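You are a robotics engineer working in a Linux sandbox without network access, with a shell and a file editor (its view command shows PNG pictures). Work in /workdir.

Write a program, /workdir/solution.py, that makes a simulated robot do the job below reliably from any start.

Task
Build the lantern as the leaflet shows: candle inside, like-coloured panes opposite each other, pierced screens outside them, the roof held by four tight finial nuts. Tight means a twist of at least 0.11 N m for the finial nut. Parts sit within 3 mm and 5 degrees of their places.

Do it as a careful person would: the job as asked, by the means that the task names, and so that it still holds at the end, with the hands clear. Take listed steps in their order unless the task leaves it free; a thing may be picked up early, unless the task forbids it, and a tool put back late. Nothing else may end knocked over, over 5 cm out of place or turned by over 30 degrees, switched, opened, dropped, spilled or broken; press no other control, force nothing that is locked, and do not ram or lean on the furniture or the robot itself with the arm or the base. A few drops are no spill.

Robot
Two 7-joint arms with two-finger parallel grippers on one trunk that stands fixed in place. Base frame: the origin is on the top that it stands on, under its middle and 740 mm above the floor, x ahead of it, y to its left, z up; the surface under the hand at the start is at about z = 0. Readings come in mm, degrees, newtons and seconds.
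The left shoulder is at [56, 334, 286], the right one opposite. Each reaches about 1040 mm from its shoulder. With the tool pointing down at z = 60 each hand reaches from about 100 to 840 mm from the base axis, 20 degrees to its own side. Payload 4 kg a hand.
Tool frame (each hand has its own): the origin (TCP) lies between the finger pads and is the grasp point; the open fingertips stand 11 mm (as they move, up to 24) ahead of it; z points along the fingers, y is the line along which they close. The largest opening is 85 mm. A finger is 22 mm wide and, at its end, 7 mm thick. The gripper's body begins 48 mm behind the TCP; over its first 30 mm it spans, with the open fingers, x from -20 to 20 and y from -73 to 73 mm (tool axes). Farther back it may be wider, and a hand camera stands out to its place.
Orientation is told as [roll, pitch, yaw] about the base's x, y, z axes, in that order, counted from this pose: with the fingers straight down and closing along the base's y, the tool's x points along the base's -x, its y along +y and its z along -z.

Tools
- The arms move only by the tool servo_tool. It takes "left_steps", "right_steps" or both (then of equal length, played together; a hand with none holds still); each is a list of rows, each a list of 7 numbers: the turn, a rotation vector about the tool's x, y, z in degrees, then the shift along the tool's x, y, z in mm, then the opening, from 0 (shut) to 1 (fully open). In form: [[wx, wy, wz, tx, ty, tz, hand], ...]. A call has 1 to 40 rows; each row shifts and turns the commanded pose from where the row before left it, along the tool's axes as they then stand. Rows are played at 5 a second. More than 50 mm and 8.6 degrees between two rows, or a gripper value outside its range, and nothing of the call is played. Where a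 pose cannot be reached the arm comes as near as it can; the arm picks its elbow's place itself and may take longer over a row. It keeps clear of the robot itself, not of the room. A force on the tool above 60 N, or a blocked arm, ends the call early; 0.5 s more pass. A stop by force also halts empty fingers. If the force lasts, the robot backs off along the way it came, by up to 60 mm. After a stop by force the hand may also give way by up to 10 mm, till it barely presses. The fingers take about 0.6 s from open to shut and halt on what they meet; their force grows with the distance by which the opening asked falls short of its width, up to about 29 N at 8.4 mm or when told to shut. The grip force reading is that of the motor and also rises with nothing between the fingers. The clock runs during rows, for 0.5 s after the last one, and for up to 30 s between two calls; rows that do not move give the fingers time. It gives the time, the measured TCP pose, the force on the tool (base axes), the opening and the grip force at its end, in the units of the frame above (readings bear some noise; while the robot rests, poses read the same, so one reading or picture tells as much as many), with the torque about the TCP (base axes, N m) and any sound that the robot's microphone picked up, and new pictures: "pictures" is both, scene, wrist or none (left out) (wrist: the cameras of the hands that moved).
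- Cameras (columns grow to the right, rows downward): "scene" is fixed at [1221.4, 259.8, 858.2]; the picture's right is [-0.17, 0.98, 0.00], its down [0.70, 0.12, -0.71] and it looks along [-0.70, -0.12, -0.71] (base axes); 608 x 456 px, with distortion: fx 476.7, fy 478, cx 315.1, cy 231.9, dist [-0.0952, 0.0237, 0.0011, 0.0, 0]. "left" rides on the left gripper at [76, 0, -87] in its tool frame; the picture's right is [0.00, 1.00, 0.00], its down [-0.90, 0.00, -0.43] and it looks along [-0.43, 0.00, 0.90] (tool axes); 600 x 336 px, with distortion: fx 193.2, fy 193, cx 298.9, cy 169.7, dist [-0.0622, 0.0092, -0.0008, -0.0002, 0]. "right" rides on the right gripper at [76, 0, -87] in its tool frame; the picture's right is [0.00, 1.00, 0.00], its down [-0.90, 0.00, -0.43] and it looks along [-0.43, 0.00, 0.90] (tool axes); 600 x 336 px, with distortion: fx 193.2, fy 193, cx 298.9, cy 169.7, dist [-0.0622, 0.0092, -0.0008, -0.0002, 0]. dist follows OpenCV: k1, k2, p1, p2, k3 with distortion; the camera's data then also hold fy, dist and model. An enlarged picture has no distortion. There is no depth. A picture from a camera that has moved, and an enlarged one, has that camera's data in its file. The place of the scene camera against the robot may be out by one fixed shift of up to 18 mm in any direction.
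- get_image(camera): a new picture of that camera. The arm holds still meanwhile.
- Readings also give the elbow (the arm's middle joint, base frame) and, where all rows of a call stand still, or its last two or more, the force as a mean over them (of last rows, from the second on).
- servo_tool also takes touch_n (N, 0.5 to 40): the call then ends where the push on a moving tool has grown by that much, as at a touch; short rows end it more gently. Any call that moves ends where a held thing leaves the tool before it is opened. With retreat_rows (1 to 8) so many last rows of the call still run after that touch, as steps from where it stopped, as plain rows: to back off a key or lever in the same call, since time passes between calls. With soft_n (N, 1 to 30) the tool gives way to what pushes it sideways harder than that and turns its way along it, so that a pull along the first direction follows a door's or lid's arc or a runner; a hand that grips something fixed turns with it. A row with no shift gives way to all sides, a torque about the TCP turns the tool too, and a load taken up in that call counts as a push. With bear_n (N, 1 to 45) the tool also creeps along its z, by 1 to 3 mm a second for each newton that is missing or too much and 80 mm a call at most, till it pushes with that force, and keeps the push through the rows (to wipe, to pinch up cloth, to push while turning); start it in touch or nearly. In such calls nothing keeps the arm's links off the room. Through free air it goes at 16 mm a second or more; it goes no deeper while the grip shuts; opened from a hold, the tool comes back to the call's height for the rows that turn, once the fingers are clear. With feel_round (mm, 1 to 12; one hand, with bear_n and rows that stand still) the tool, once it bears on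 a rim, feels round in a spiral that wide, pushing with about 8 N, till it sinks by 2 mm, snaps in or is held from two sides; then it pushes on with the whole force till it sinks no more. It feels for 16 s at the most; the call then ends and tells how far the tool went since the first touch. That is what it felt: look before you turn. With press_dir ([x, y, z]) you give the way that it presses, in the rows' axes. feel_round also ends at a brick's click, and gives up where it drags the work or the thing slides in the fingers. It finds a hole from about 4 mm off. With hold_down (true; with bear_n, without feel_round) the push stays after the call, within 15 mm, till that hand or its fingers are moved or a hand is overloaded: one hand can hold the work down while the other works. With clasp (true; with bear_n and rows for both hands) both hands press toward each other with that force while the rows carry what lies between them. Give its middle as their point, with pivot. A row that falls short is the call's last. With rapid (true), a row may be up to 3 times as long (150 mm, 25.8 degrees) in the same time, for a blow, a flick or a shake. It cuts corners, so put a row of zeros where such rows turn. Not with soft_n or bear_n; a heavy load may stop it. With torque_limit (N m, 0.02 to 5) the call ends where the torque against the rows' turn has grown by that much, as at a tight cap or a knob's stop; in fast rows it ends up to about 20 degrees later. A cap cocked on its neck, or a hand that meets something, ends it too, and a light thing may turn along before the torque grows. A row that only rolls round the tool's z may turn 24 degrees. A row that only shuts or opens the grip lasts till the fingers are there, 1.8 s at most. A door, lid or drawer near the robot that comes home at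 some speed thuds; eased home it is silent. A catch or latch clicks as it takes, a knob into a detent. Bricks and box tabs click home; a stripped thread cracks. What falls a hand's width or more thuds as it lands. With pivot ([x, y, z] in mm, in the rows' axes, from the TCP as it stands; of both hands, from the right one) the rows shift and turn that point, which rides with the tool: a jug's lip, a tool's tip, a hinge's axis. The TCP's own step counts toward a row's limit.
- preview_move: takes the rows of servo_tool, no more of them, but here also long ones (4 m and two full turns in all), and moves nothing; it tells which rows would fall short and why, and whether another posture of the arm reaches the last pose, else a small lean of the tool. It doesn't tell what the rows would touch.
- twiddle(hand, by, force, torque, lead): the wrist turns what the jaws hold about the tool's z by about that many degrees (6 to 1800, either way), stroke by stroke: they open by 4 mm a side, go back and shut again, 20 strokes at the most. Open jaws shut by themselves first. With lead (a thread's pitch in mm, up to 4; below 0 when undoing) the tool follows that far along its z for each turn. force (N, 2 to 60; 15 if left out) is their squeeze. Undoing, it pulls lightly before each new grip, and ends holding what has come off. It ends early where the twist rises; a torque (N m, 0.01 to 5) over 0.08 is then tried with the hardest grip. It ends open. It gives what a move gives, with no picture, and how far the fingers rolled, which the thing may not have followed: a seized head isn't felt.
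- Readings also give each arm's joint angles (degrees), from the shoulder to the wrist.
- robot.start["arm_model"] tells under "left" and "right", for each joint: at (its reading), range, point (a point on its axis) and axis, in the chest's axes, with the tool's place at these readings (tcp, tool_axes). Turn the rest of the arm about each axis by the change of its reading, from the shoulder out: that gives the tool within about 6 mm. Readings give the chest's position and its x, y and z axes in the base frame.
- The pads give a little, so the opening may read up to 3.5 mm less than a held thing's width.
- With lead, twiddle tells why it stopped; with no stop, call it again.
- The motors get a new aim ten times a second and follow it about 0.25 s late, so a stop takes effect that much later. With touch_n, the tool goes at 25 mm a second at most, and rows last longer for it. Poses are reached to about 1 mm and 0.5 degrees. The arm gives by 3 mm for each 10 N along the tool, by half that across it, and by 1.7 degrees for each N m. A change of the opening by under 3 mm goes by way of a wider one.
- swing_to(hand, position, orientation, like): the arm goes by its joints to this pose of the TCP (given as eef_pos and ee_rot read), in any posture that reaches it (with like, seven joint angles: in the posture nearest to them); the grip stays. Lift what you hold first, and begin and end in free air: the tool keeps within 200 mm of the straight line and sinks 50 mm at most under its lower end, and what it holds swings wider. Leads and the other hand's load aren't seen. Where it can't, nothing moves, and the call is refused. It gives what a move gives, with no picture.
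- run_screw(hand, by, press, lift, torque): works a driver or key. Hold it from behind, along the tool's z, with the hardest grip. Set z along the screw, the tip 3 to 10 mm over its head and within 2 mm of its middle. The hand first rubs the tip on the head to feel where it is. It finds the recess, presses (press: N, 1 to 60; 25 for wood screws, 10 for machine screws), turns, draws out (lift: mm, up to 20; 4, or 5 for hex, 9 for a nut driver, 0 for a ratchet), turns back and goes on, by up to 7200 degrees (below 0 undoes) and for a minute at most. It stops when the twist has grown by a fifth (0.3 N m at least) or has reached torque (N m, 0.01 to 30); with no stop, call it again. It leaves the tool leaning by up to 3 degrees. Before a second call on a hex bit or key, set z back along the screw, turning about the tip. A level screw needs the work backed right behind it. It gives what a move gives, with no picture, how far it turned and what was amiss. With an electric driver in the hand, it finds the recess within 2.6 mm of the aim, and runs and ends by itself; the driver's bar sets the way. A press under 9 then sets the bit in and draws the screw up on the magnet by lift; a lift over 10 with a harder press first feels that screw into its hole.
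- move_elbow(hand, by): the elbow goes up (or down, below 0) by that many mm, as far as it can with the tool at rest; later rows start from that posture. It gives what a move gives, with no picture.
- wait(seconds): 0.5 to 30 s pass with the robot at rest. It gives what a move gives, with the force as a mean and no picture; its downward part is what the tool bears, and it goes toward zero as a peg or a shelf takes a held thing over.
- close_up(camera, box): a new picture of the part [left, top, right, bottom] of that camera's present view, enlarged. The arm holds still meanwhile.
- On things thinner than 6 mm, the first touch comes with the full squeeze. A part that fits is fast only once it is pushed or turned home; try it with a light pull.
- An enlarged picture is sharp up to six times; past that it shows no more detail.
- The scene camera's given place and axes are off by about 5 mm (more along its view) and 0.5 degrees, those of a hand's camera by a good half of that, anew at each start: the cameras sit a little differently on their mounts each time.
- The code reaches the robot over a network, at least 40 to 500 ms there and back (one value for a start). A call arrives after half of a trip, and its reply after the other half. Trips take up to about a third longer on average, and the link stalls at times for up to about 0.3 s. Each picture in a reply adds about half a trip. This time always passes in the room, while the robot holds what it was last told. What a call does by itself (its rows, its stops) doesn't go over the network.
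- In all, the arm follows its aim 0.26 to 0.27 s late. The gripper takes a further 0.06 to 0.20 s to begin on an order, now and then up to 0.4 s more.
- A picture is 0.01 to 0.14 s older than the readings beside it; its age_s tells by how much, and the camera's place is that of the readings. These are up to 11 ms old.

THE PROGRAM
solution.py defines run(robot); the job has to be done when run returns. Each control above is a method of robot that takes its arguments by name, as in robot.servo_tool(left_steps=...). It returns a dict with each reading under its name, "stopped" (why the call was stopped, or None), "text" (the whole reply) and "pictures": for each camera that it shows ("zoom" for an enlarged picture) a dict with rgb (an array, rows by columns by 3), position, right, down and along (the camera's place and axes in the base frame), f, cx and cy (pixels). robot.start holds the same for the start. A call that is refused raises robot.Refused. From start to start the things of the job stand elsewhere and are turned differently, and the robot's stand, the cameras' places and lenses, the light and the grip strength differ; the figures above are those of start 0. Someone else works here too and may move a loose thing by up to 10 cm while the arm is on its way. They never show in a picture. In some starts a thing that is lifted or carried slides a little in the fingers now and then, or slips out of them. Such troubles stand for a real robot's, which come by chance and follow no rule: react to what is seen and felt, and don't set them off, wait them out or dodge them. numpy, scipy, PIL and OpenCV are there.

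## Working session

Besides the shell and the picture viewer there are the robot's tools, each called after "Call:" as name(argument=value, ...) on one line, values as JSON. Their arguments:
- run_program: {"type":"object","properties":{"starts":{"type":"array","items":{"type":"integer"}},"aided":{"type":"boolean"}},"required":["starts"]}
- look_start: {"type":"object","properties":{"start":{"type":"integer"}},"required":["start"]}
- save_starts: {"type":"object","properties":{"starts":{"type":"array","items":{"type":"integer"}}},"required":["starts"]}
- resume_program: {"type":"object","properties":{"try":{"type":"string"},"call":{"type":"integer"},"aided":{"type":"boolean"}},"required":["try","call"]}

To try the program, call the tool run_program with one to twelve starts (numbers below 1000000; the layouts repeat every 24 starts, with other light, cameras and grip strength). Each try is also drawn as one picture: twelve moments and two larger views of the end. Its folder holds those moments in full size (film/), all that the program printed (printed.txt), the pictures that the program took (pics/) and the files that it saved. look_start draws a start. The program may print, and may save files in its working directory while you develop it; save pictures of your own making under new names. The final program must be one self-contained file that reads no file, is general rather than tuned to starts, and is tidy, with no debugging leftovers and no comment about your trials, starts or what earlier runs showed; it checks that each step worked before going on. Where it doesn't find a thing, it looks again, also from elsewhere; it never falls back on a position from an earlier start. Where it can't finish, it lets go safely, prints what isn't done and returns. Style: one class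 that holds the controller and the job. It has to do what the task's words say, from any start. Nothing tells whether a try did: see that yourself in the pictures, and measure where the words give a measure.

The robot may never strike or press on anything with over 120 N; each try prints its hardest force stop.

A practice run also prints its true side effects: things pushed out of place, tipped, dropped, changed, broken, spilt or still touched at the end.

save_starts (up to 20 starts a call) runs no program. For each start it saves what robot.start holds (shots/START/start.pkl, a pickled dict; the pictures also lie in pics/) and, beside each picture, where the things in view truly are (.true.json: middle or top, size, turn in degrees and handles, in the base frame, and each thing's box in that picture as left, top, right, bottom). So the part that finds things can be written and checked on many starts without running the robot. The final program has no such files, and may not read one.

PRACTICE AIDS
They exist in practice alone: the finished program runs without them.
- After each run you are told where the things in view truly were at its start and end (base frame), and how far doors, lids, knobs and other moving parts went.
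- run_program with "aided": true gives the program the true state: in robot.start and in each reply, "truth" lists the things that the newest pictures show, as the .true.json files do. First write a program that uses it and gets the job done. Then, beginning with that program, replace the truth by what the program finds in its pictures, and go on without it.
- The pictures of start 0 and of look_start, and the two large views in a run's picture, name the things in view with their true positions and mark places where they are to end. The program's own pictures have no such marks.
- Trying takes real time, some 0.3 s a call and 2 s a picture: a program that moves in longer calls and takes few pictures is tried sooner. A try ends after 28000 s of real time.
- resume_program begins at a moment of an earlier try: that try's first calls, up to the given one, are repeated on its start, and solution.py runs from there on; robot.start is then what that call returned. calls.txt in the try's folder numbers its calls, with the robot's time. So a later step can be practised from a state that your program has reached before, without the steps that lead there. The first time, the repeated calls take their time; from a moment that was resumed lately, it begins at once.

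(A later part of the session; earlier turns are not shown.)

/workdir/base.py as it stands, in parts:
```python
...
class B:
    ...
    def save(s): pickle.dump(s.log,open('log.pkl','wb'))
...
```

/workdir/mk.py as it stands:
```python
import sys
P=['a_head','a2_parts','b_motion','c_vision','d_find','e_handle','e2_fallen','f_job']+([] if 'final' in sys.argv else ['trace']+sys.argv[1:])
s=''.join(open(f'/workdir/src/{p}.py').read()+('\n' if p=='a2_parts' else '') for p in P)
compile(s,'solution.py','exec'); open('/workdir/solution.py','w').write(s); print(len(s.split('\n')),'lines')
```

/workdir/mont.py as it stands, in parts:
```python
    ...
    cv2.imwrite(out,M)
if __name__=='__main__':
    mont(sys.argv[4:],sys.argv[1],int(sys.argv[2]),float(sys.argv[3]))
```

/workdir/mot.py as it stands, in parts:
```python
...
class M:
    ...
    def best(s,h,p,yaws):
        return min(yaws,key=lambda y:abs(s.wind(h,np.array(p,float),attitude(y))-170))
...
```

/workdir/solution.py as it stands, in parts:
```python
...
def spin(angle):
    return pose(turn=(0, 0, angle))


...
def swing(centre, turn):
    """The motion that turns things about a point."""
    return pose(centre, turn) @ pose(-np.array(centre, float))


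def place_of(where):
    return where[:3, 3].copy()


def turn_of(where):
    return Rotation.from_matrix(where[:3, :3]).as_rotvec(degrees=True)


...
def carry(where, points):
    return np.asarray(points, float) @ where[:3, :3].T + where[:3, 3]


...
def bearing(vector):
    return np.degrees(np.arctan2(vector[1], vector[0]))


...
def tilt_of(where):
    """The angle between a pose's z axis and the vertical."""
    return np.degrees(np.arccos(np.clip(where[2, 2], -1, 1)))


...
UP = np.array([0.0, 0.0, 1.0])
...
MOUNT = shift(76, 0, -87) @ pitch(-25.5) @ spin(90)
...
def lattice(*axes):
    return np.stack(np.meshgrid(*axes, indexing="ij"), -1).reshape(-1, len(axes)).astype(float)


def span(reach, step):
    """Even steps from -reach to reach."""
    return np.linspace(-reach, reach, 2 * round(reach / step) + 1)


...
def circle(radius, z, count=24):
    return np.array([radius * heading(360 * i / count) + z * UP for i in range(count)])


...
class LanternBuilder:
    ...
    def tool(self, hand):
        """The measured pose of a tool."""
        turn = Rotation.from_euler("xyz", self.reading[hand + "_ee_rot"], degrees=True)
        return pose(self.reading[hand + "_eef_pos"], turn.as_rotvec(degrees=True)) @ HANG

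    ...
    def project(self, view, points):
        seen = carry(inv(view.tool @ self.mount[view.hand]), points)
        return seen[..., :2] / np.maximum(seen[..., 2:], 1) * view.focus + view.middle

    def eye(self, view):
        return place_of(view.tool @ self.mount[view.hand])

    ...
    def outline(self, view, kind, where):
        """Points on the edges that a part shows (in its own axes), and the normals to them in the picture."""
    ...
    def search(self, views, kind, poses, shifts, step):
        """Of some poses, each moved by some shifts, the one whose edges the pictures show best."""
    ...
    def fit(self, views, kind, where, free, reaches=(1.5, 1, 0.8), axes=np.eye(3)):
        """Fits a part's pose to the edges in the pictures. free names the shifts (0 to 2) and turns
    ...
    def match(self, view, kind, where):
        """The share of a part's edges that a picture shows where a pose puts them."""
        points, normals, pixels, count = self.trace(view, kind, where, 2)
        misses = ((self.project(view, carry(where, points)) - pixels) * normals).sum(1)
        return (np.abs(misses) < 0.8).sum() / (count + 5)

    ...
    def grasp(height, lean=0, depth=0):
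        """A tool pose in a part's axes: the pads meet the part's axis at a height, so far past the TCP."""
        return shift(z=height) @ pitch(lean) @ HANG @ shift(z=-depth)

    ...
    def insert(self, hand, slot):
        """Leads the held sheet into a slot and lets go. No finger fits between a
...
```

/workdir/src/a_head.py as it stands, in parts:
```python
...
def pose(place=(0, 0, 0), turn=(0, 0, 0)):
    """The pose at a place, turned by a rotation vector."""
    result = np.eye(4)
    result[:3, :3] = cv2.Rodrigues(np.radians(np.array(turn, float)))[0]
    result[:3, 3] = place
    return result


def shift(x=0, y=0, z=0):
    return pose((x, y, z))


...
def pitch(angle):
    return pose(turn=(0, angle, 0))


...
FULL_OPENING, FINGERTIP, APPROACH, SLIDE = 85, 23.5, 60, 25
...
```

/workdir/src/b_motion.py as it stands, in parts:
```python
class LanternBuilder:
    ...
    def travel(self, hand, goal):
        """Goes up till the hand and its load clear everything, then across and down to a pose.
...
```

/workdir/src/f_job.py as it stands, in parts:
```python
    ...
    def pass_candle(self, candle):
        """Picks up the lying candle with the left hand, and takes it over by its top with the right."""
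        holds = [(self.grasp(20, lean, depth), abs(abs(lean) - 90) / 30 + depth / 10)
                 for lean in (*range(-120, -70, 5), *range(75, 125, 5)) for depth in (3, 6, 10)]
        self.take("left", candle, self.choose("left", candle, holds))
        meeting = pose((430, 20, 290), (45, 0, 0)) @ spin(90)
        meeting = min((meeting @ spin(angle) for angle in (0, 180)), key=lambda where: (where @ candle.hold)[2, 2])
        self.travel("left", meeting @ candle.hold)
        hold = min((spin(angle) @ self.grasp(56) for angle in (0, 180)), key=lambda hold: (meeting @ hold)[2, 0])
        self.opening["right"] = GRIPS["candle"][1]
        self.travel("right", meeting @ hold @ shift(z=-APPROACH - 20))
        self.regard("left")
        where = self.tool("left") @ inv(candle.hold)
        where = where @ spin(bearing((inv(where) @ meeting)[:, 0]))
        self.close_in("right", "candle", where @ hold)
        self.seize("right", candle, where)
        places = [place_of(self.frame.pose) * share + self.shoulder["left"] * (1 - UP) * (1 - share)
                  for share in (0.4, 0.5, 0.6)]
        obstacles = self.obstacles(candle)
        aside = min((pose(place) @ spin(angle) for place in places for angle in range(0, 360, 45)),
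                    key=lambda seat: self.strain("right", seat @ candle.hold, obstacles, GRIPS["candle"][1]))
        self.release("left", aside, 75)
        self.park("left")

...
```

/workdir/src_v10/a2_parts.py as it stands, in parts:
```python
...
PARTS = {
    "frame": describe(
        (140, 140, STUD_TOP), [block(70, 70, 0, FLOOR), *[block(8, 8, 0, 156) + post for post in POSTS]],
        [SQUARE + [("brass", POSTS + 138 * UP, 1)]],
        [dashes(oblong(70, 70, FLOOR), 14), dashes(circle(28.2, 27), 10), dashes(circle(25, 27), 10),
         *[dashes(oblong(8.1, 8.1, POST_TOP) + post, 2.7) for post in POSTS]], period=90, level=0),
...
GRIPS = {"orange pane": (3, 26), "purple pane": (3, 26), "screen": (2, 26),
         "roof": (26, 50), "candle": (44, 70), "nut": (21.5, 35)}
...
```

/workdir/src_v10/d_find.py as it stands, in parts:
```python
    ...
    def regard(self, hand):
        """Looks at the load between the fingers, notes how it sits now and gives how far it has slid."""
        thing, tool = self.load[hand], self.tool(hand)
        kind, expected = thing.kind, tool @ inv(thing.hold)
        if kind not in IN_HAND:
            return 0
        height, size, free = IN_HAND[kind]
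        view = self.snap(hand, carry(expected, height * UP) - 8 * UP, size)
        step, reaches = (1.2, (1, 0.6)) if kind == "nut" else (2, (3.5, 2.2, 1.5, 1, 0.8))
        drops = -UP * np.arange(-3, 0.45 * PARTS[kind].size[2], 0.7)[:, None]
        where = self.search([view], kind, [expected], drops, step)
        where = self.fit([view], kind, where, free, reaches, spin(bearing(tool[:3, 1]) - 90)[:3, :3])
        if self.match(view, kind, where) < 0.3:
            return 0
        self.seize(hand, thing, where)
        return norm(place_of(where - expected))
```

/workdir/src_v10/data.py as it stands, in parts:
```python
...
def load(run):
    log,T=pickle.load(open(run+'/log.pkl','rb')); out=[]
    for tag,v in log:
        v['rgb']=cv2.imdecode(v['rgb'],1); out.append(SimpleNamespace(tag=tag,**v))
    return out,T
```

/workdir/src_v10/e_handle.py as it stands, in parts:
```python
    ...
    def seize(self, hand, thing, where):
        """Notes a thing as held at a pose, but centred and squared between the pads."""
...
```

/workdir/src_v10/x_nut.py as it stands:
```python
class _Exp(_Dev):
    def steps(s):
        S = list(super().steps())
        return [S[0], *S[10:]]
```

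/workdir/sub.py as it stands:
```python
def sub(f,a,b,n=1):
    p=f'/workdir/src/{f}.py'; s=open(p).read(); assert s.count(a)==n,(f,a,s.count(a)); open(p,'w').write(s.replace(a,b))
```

View /tmp/ends_41.png

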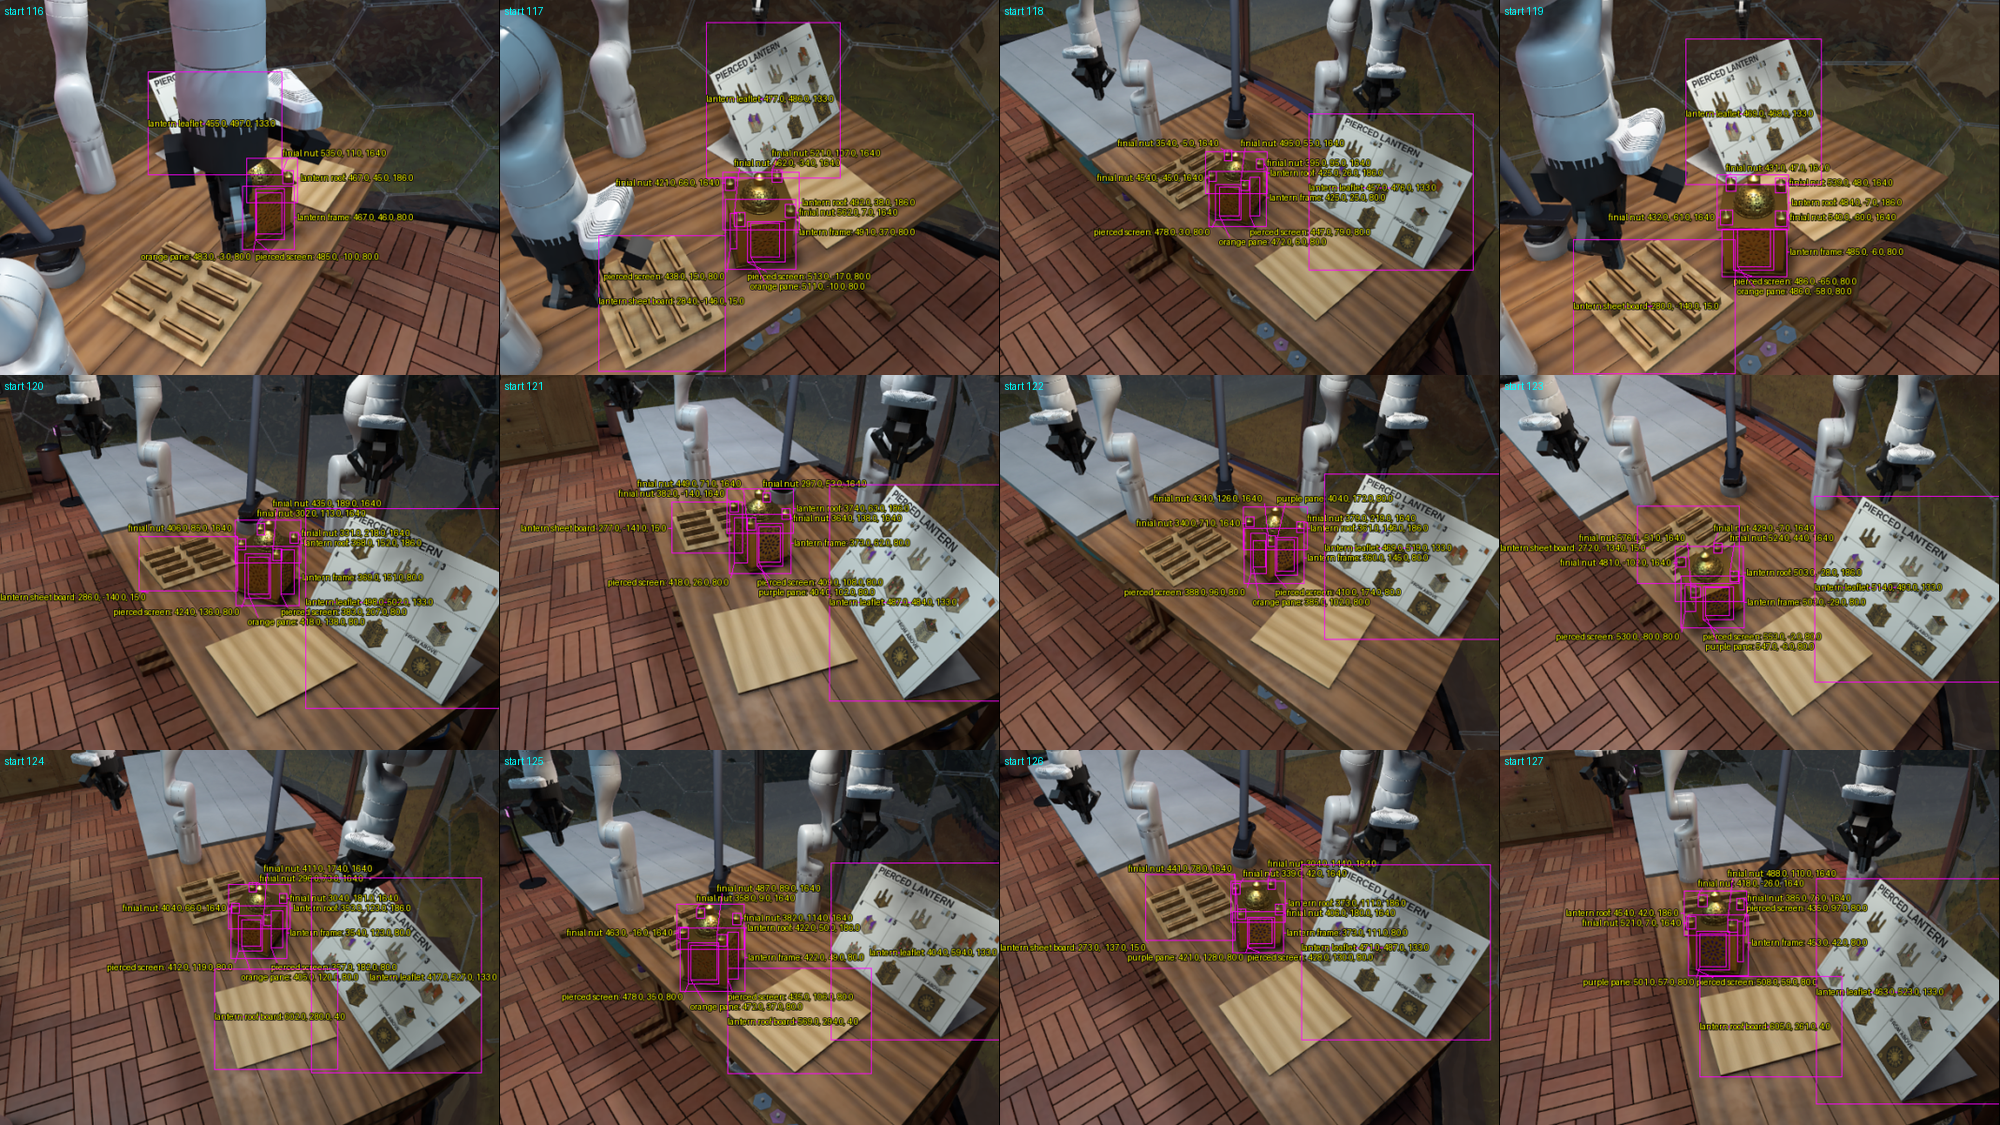

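```bash
cd /workdir; python3 - <<'E'
from PIL import Image, ImageDraw
import glob, json, numpy as np
def pics(s):
    calls=[int(l.split()[0]) for l in open(f"runs/041_start{s}/calls.txt") if "close_up" in l]
    files=sorted(glob.glob(f"runs/041_start{s}/pics/*_zoom.png"))
    return dict(zip(calls,files)), len(calls), len(files)
P,a,b=pics(118); print(a,b)
want=[50,52,56,60,62,65,75,82,84,88,92,94,97,107,114,116,118,120,122,124]
sheet=Image.new("RGB",(4*450,5*252))
for i,c in enumerate(want):
    im=Image.open(P[c]).convert("RGB").resize((450,252)); ImageDraw.Draw(im).text((5,5),f"call {c}",fill=(0,255,255)); sheet.paste(im,((i%4)*450,(i//4)*252))
sheet.save("/tmp/c118.png")
print(open(P[50].replace('.png','.json')).read()[:500])
fr={116:(467,46),117:(491,37),118:(425,25),119:(485,-6),120:(369,151),121:(373,62),122:(360,145),123:(503,-29),124:(354,123),125:(422,49),126:(373,111),127:(453,42)}
sheet=Image.new("RGB",(4*480,3*269))
for i,s in enumerate(fr):
    P,a,b=pics(s); best=None
    for c,f in P.items():
        im=np.asarray(Image.open(f).convert("RGB")).astype(float); r,g,bl=np.log(im+4).transpose(2,0,1)
        j=json.load(open(f.replace('.png','.json'))); pos=np.array(j.get('position') or j.get('position_mm'))
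        if np.hypot(*(pos[:2]-fr[s]))<150 and ((bl-g)>0.3).mean()>0.01 and ((r-g<0.09)&(g-bl<0.2)&(bl>4.4)).mean()>0.003 and pos[2]>370 and abs(np.hypot(*(pos[:2]-fr[s]))-95)<8: best=(c,f)
    im=Image.open(best[1]).convert("RGB").resize((480,269)); ImageDraw.Draw(im).text((5,5),f"start {s} call {best[0]}",fill=(0,255,255)); sheet.paste(im,((i%4)*480,(i//4)*269))
sheet.save("/tmp/inside41.png")
E
```

```text
162 162
{"position": [755.2, 285.2, 383.1], "right": [-0.0627, -0.998, -0.0021], "down": [-0.9015, 0.0557, 0.4291], "along": [-0.4282, 0.0288, -0.9032], "f": 613.5, "cx": 561.8, "cy": 529.1, "age_s": 0.085}
```

View /tmp/c118.png

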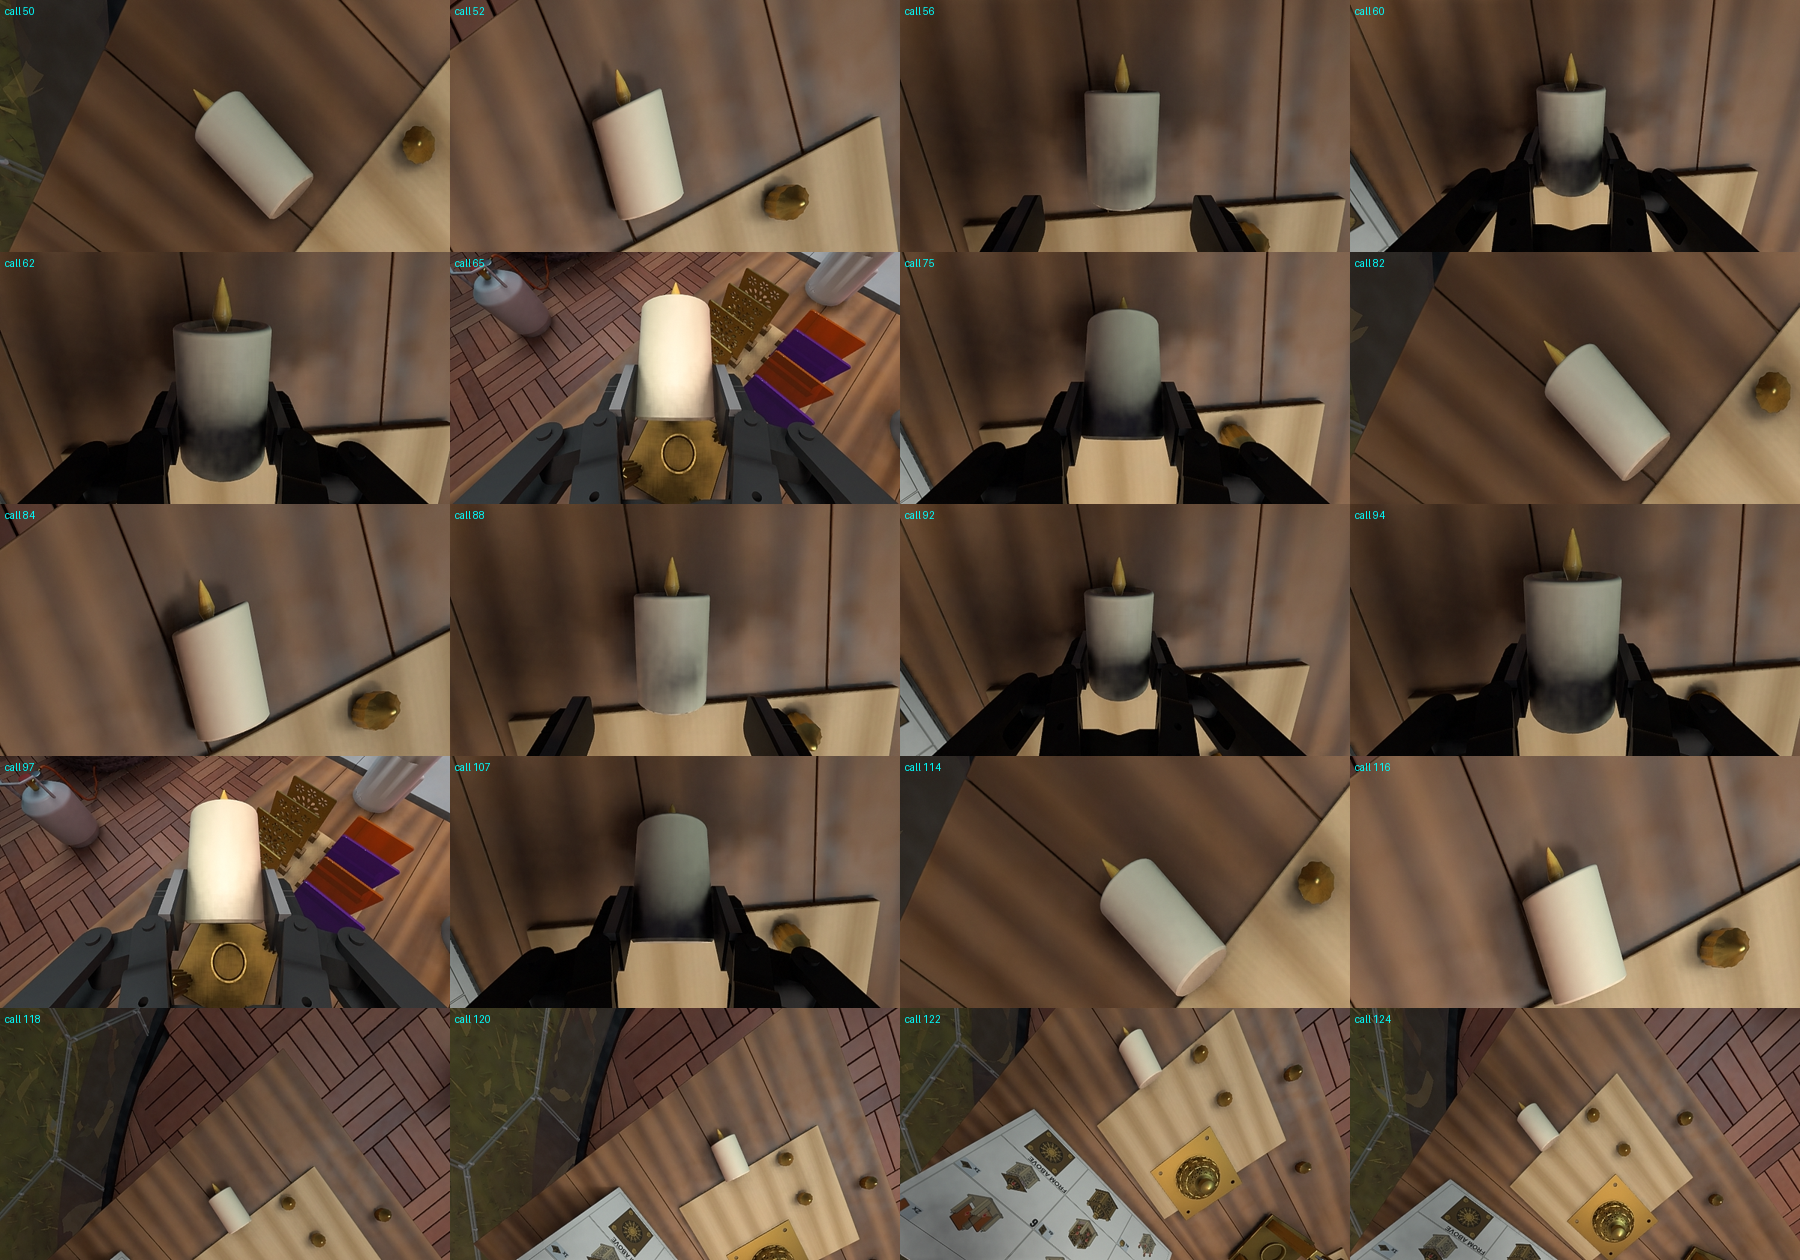

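View /tmp/inside41.png

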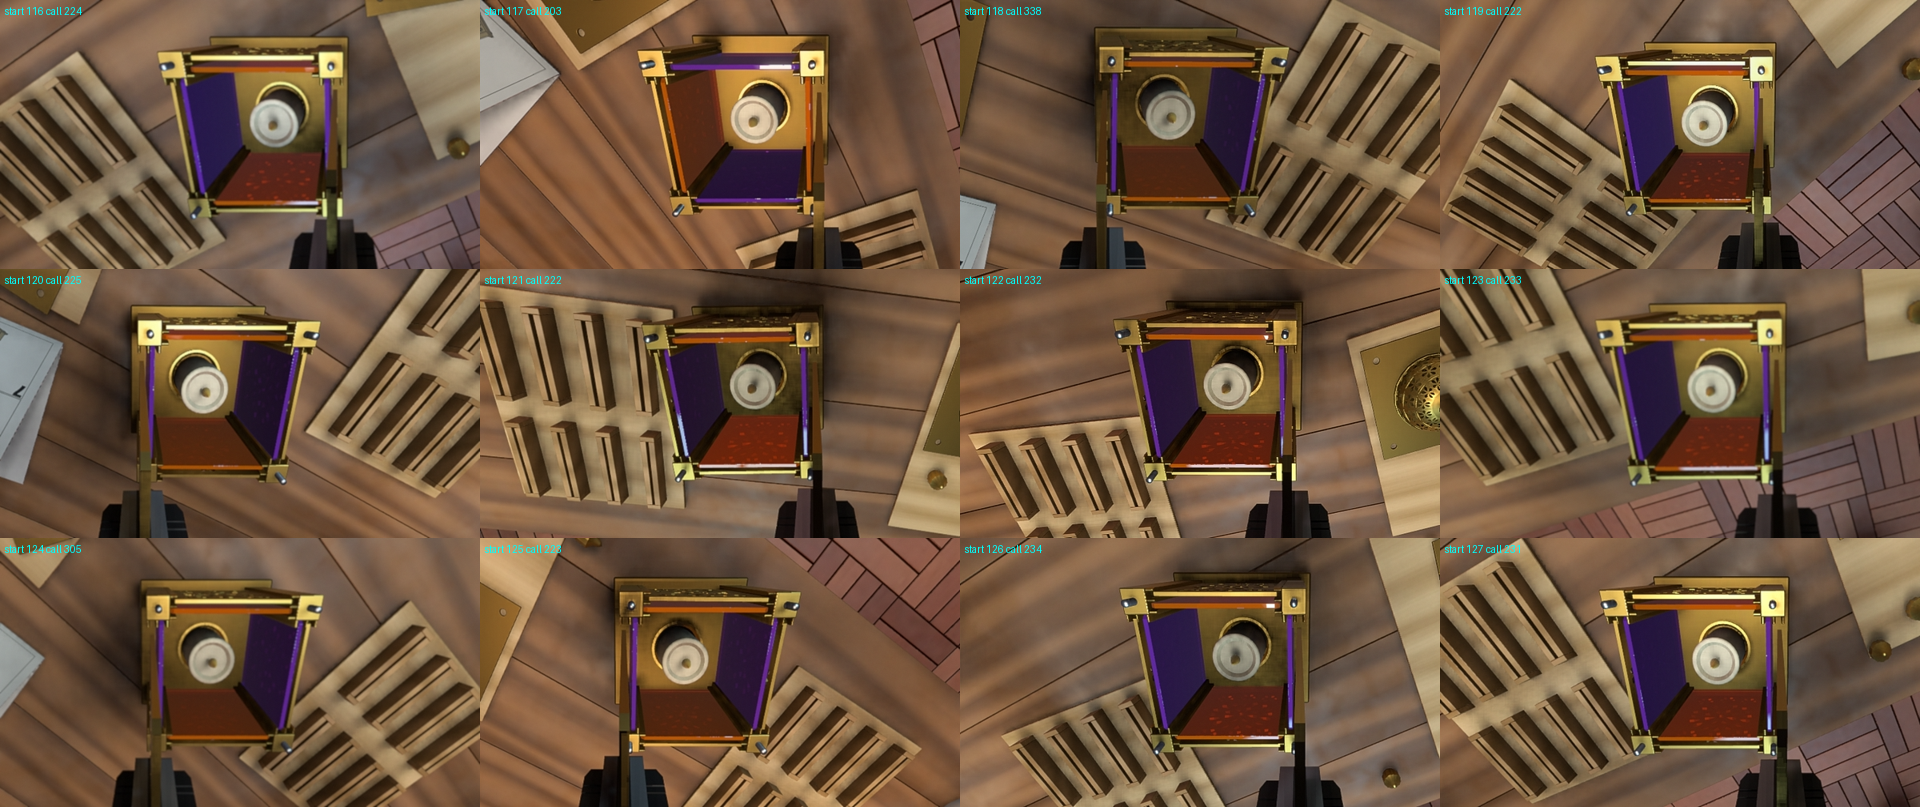

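```bash
cd /workdir; grep -h -A22 "STEP pass_candle" runs/038_*/out.txt runs/040_*/out.txt runs/030_*/out.txt runs/027_*/out.txt | grep "regard\|AFTER\|STEP pass" | cut -c1-120 | head -50; cat > /tmp/cand.py <<'E'
import sys; sys.path.insert(0,'/workdir')
import importlib, glob, json, numpy as np, cv2
import solution as S
from solution import *
np.set_printoptions(suppress=True,precision=1)
def pics(s):
    calls=[int(l.split()[0]) for l in open(f"/workdir/runs/041_start{s}/calls.txt") if "close_up" in l]
    return dict(zip(calls,sorted(glob.glob(f"/workdir/runs/041_start{s}/pics/*_zoom.png"))))
def view(f,hand='left',width=44):
    j=json.load(open(f.replace('.png','.json'))); C=np.eye(4); C[:3,:3]=np.array([j['right'],j['down'],j['along']]).T; C[:3,3]=j['position']
    return SimpleNamespace(hand=hand,tool=C@inv(MOUNT),width=width,rgb=cv2.imread(f)[:,:,::-1].copy(),load=None,focus=j['f'],middle=np.array([j['cx'],j['cy']]))
b=LanternBuilder.__new__(LanternBuilder); b.mount={'left':MOUNT,'right':MOUNT}
def draw(v,w,col):
    p,_=b.outline(v,'candle',w)
    for q in b.project(v,carry(w,p)): cv2.circle(v.show,tuple(q.astype(int)),2,col,-1)
if __name__=='__main__':
    ims=[]
    for s in (118,122,123,124,126,127):
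        for c,f in pics(s).items():
            if c>200: break
            v=view(f)
            if abs(v.tool[2,2]+0.7)<0.3 and norm(place_of(v.tool)-(430,10,305))<25 and v.tool[1,2]<-0.4:
                exp=v.tool@inv(b.grasp(20,90,3))
                if (inv(v.tool)@exp)[0,2]<0: exp=v.tool@inv(b.grasp(20,-90,3))
                poses=[swing(place_of(v.tool),v.tool[:3,1]*a)@exp for a in span(90,5)]
                w=b.search([v],'candle',poses,lattice(span(20,2),span(4,2),span(20,2))@v.tool[:3,:3].T,2)
                w=b.fit([v],'candle',w,[0,1,2,4],(3.5,2.2,1.5,1,.8),v.tool[:3,:3])
                h=inv(v.tool)@w
                print(s,c,place_of(v.tool),'tool tilt %.0f'%(180-tilt_of(v.tool)),'match %.2f'%b.match(v,'candle',w),'axis angle %.0f'%np.degrees(np.arctan2(h[2,2],h[0,2])),'tcp in candle',place_of(inv(h)))
                v.show=v.rgb[:,:,::-1].copy(); draw(v,exp,(0,0,255)); draw(v,w,(0,255,0)); cv2.putText(v.show,f'{s} {c}',(5,25),0,.8,(255,255,0),2); ims.append(cv2.resize(v.show,(560,314)))
    while len(ims)%3: ims.append(ims[0]*0)
    cv2.imwrite('/tmp/cand.png',np.vstack([np.hstack(ims[i:i+3]) for i in range(0,len(ims),3)]))
E
python3 /tmp/cand.py
```

```text
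STEP pass_candle [] # 53 cpu 18
  regard candle slid 0.7
  regard candle slid 0.3
STEP pass_candle [] # 52 cpu 19
  regard candle slid 0.1
  regard candle slid 0.4
STEP pass_candle [] # 53 cpu 19
  regard candle slid 0.3
  regard candle slid 0.3
STEP pass_candle [] # 53 cpu 19
  regard candle slid 0.3
  regard candle slid 0.6
STEP pass_candle [] # 52 cpu 19
  regard candle slid 0.4
  regard candle slid 0.4
STEP pass_candle [] # 53 cpu 19
  regard candle slid 0.7
  regard candle slid 0.3
STEP pass_candle [] # 52 cpu 19
  regard candle slid 0.2
  regard candle slid 0.3
STEP pass_candle [] # 53 cpu 24
  regard candle slid 1.0
  regard candle slid 0.7
118 65 [431.4   7.8 305.9] tool tilt 55 match 0.61 axis angle 42 tcp in candle [16.2 -0.6  9.4]
118 97 [431.5   9.9 306.6] tool tilt 56 match 0.61 axis angle 46 tcp in candle [14.3  0.   9.6]
118 165 [427.9   5.1 303.3] tool tilt 64 match 0.85 axis angle 18 tcp in candle [-5.6 -0.5 21.1]
122 64 [432.    7.1 306. ] tool tilt 45 match 0.88 axis angle 4 tcp in candle [ 4.1  0.4 18.8]
123 65 [431.4   9.6 303.5] tool tilt 45 match 0.86 axis angle -0 tcp in candle [ 0.7 -0.3 19.2]
124 84 [431.    9.4 311. ] tool tilt 45 match 0.83 axis angle 0 tcp in candle [ 8.4  1.5 23.9]
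126 66 [428.6   7.4 305.8] tool tilt 46 match 0.88 axis angle 0 tcp in candle [ 4.4 -0.8 19.4]
127 63 [430.2   8.1 305.5] tool tilt 45 match 0.86 axis angle -0 tcp in candle [ 0.5  5.7 18.4]
```

View /tmp/cand.png

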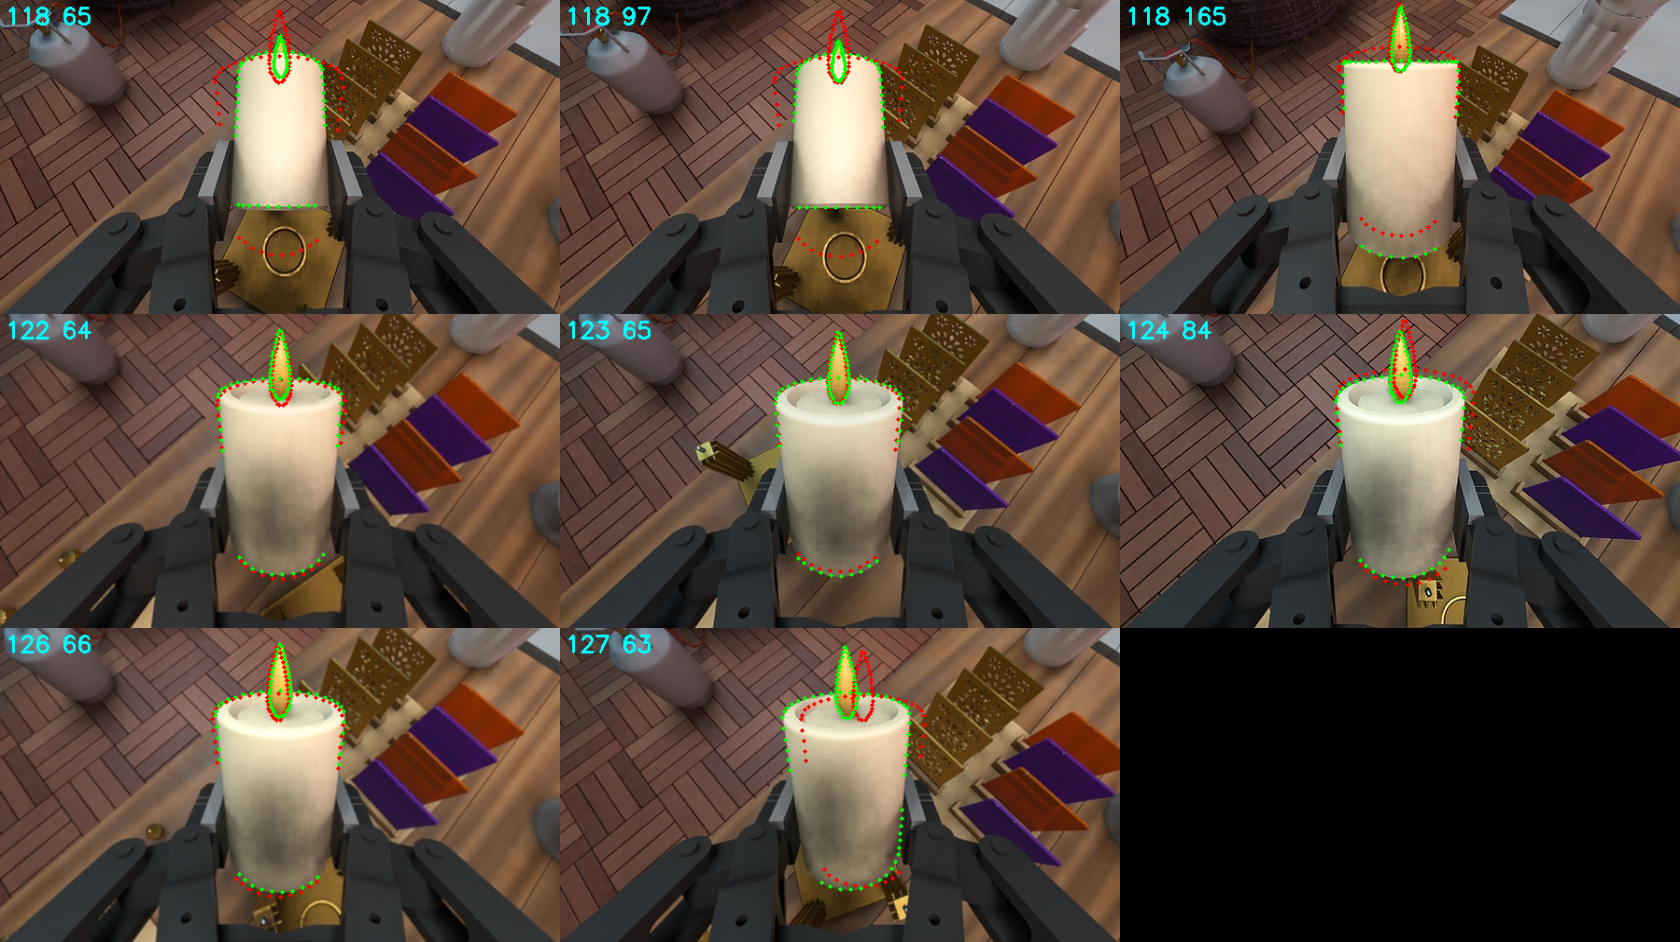

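```bash
cd /workdir; cat > /tmp/cand2.py <<'E'
import sys; sys.path.insert(0,'/workdir')
import glob,pickle,time
from solution import *
np.set_printoptions(suppress=True,precision=1)
b=LanternBuilder.__new__(LanternBuilder); out=[]
for f in sorted(glob.glob('runs/02[57]_*/log.pkl')+glob.glob('runs/03[068]_*/log.pkl')+glob.glob('runs/040_*/log.pkl')):
    for d in pickle.load(open(f,'rb')):
        if d.get('regard',[0])[0]!='candle': continue
        _,exp,tool=d['regard']; b.mount={d['hand']:d['mount']}
        v=SimpleNamespace(**{k:d[k] for k in ('hand','tool','width','focus','middle')},load=None,rgb=cv2.imdecode(d['rgb'],1)[:,:,::-1].copy())
        ax=spin(bearing(tool[:3,1])-90)[:3,:3]; R=(3.5,2.2,1.5,1,.8)
        a=b.fit([v],'candle',b.search([v],'candle',[exp],-UP*np.arange(-3,38.7,.7)[:,None],2),[0,2,4],R,ax)
        t=time.process_time()
        poses=[swing(place_of(tool),tool[:3,1]*x)@exp for x in span(60,4)]
        w=b.fit([v],'candle',b.search([v],'candle',poses,lattice(span(30,2),(0,),span(30,2))@tool[:3,:3].T,2),[0,2,4],R,ax)
        out.append((f.split('/')[1],d['n'],d['hand'],round(tilt_of(inv(exp)@tool)),round(b.match(v,'candle',a),2),round(b.match(v,'candle',w),2),round(norm(place_of(a-exp)),1),round(norm(place_of(a-w)),1),round(norm(turn_of(inv(a)@w)),1),round(time.process_time()-t,2)))
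print(len(out),'min matches',min(o[4] for o in out),min(o[5] for o in out))
for o in sorted(out,key=lambda o:-o[7])[:14]: print(*o)
print('largest slides')
for o in sorted(out,key=lambda o:-o[6])[:8]: print(*o)
E
python3 /tmp/cand2.py; grep -l "STEP pass_candle" runs/*/out.txt | cut -d/ -f2 | tr '\n' ' '
```

```text
151 min matches 0.57 0.24
040_start112 60 left 180 0.81 0.43 1.1 85.9 58.0 0.16
030_start77 61 left 180 0.81 0.41 1.2 84.1 56.3 0.16
027_start66 60 left 180 0.89 0.43 0.5 82.3 56.6 0.16
038_start82 61 left 180 0.84 0.8 0.6 73.3 65.9 0.15
030_start79 72 right 180 0.8 0.38 1.4 67.6 54.7 0.16
030_start68 62 left 170 0.57 0.24 1.3 61.2 49.6 0.16
027_start68 62 left 170 0.61 0.4 0.7 58.0 43.9 0.16
030_start75 62 left 90 0.67 0.51 0.1 9.4 2.8 0.14
040_start107 63 left 177 0.81 0.78 3.6 3.8 2.4 0.15
038_start101 64 left 179 0.67 0.76 0.5 1.2 0.8 0.15
025_start54 74 right 180 0.7 0.67 6.4 0.5 0.3 0.18
025_start57 62 left 90 0.57 0.6 0.5 0.4 1.2 0.16
036_start73 60 left 176 0.77 0.78 1.3 0.4 0.2 0.16
038_start88 70 left 177 0.71 0.71 5.7 0.3 0.1 0.16
largest slides
038_start87 72 left 178 0.91 0.91 8.3 0.0 0.0 0.16
038_start88 63 left 179 0.8 0.8 6.9 0.1 0.0 0.17
025_start54 74 right 180 0.7 0.67 6.4 0.5 0.3 0.18
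038_start88 70 left 177 0.71 0.71 5.7 0.3 0.1 0.16
030_start73 60 left 176 0.65 0.65 5.6 0.0 0.1 0.16
030_start77 64 left 179 0.76 0.78 5.6 0.2 0.2 0.15
025_start56 79 right 180 0.76 0.75 5.5 0.0 0.0 0.17
030_start78 75 right 180 0.61 0.61 5.5 0.1 0.1 0.16
019_start2 019_start3 019_start4 019_start7 019_start8 020_start4 020_start8 022_start2 022_start3 022_start4 022_start5 022_start6 022_start7 022_start9 023_start27 023_start28 023_start31 023_start32 023_start33 024_start27 024_start30 024_start32 025_start50 025_start51 025_start52 025_start54 025_start55 025_start56 025_start57 027_start70 029_start3 029_start9 030_start74 030_start75 030_start76 030_start78 030_start79 030_start80 030_start81 036_start51 
```

```bash
cd /workdir; python3 - <<'E'
from sub import sub
sub('d_find', '''        """Looks at the load between the fingers, notes how it sits now and gives how far it has slid."""
''', '''        """Looks at the load between the fingers, notes how it sits now and gives how far it has slid.
        A candle that no slide accounts for may have swivelled about the pads."""
''')
sub('d_find', '''        drops = -UP * np.arange(-3, 0.45 * PARTS[kind].size[2], 0.7)[:, None]
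        where = self.search([view], kind, [expected], drops, step)
        where = self.fit([view], kind, where, free, reaches, spin(bearing(tool[:3, 1]) - 90)[:3, :3])
        if self.match(view, kind, where) < 0.3:
            return 0
        self.seize(hand, thing, where)
        return norm(place_of(where - expected))
''', '''        slides = [expected], -UP * np.arange(-3, 0.45 * PARTS[kind].size[2], 0.7)[:, None]
        swivels = ([tool @ pitch(angle) @ inv(thing.hold) for angle in span(52, 4)],
                   lattice(span(16, 2), (0,), span(16, 2)) @ tool[:3, :3].T)
        guesses, enough = ((slides, swivels), 0.48) if kind == "candle" else ((slides,), 0.3)
        for poses, shifts in guesses:
            where = self.search([view], kind, poses, shifts, step)
            where = self.fit([view], kind, where, free, reaches, spin(bearing(tool[:3, 1]) - 90)[:3, :3])
            if self.match(view, kind, where) >= enough:
                self.seize(hand, thing, where)
                return norm(place_of(where - expected))
        return 0
''')
sub('f_job', '''takes it over by its top with the right."""
        holds = [(self.grasp(20, lean''', '''takes it over by its top with the right.
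        If it swivels in the fingers on the way, it is held out anew."""
        holds = [(self.grasp(24, lean''')
sub('f_job', '''        meeting = pose((430, 20, 290), (45, 0, 0)) @ spin(90)
        meeting = min((meeting @ spin(angle) for angle in (0, 180)), key=lambda where: (where @ candle.hold)[2, 2])
        self.travel("left", meeting @ candle.hold)
        hold = min((spin(angle) @ self.grasp(56) for angle in (0, 180)), key=lambda hold: (meeting @ hold)[2, 0])
        self.opening["right"] = GRIPS["candle"][1]
        self.travel("right", meeting @ hold @ shift(z=-APPROACH - 20))
        self.regard("left")
''', '''        self.opening["right"] = GRIPS["candle"][1]
        for _ in range(3):
            meeting = pose((430, 20, 290), (0.42 * (180 - tilt_of(candle.hold)), 0, 0)) @ spin(90)
            meeting = min((meeting @ spin(angle) for angle in (0, 180)), key=lambda where: (where @ candle.hold)[2, 2])
            hold = min((spin(angle) @ self.grasp(58) for angle in (0, 180)), key=lambda hold: (meeting @ hold)[2, 0])
            self.travel("left", meeting @ candle.hold)
            self.travel("right", meeting @ hold @ shift(z=-APPROACH - 20))
            if self.regard("left") < 5:
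                break
''')
open('src/x_candle.py','w').write('''class _Exp(_Dev):
    def steps(s):
        return list(super().steps())[:2]
    def regard(s, hand):
        d = super().regard(hand); t = s.load[hand]
        print('  regard', hand, s.robot.n, f'{d:.1f}', place_of(t.hold), f'{tilt_of(t.hold):.0f}', 'grip', s.reading[hand + '_grip_force'], file=_OUT); return d
''')
E
python3 mk.py final; cat > /tmp/cand3.py <<'E'
import sys; sys.path.insert(0,'/tmp'); sys.path.insert(0,'/workdir')
from cand import *
import pickle
M=[]
def match(v,k,w):
    m=LanternBuilder.match(b,v,k,w); M.append(round(float(m),2)); return 0 if FORCE and len(M)==1 else m
b.match=match; FORCE=False
P=pics(118)
for c in (65,97,75,107):
    v=view(P[c]); t=SimpleNamespace(kind='candle',hold=b.grasp(20,100,0)); 
    if inv(t.hold)[0,2]<0: t.hold=b.grasp(20,-100,0)
    b.load={'left':t}; b.tool=lambda h:v.tool; b.snap=lambda *a:v; M.clear()
    print(c,round(b.regard('left'),1),M,place_of(t.hold),round(tilt_of(t.hold)))
FORCE=True; bad=[]; n=0
for f in sorted(glob.glob('runs/02[57]_*/log.pkl')+glob.glob('runs/03[068]_*/log.pkl')+glob.glob('runs/040_*/log.pkl')):
    for d in pickle.load(open(f,'rb')):
        if d.get('regard',[0])[0]!='candle': continue
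        _,exp,tool=d['regard']; b.mount={d['hand']:d['mount']}
        v=SimpleNamespace(**{k:d[k] for k in ('hand','tool','width','focus','middle')},load=None,rgb=cv2.imdecode(d['rgb'],1)[:,:,::-1].copy())
        t=SimpleNamespace(kind='candle',hold=inv(exp)@tool); b.load={d['hand']:t}; M.clear(); r=b.regard(d['hand']); n+=1
        if r>9 or M[1]<0.48: print('wide only:',f.split('/')[1],d['n'],round(r,1),M)
print(n)
E
python3 /tmp/cand3.py; python3 mk.py x_candle
```

```text
1394 lines
65 8.0 [0.32, 0.52] [14.8  0.   9.4] 46
97 7.1 [0.28, 0.6] [14.1 -0.   9.6] 44
75 5.9 [0.19, 0.49] [12.8 -0.  10.6] 45
107 7.7 [0.28, 0.56] [15.3  0.   9.6] 45
wide only: 030_start68 62 0 [0.57, 0.23]
wide only: 030_start75 62 9.5 [0.67, 0.51]
151
1479 lines
```

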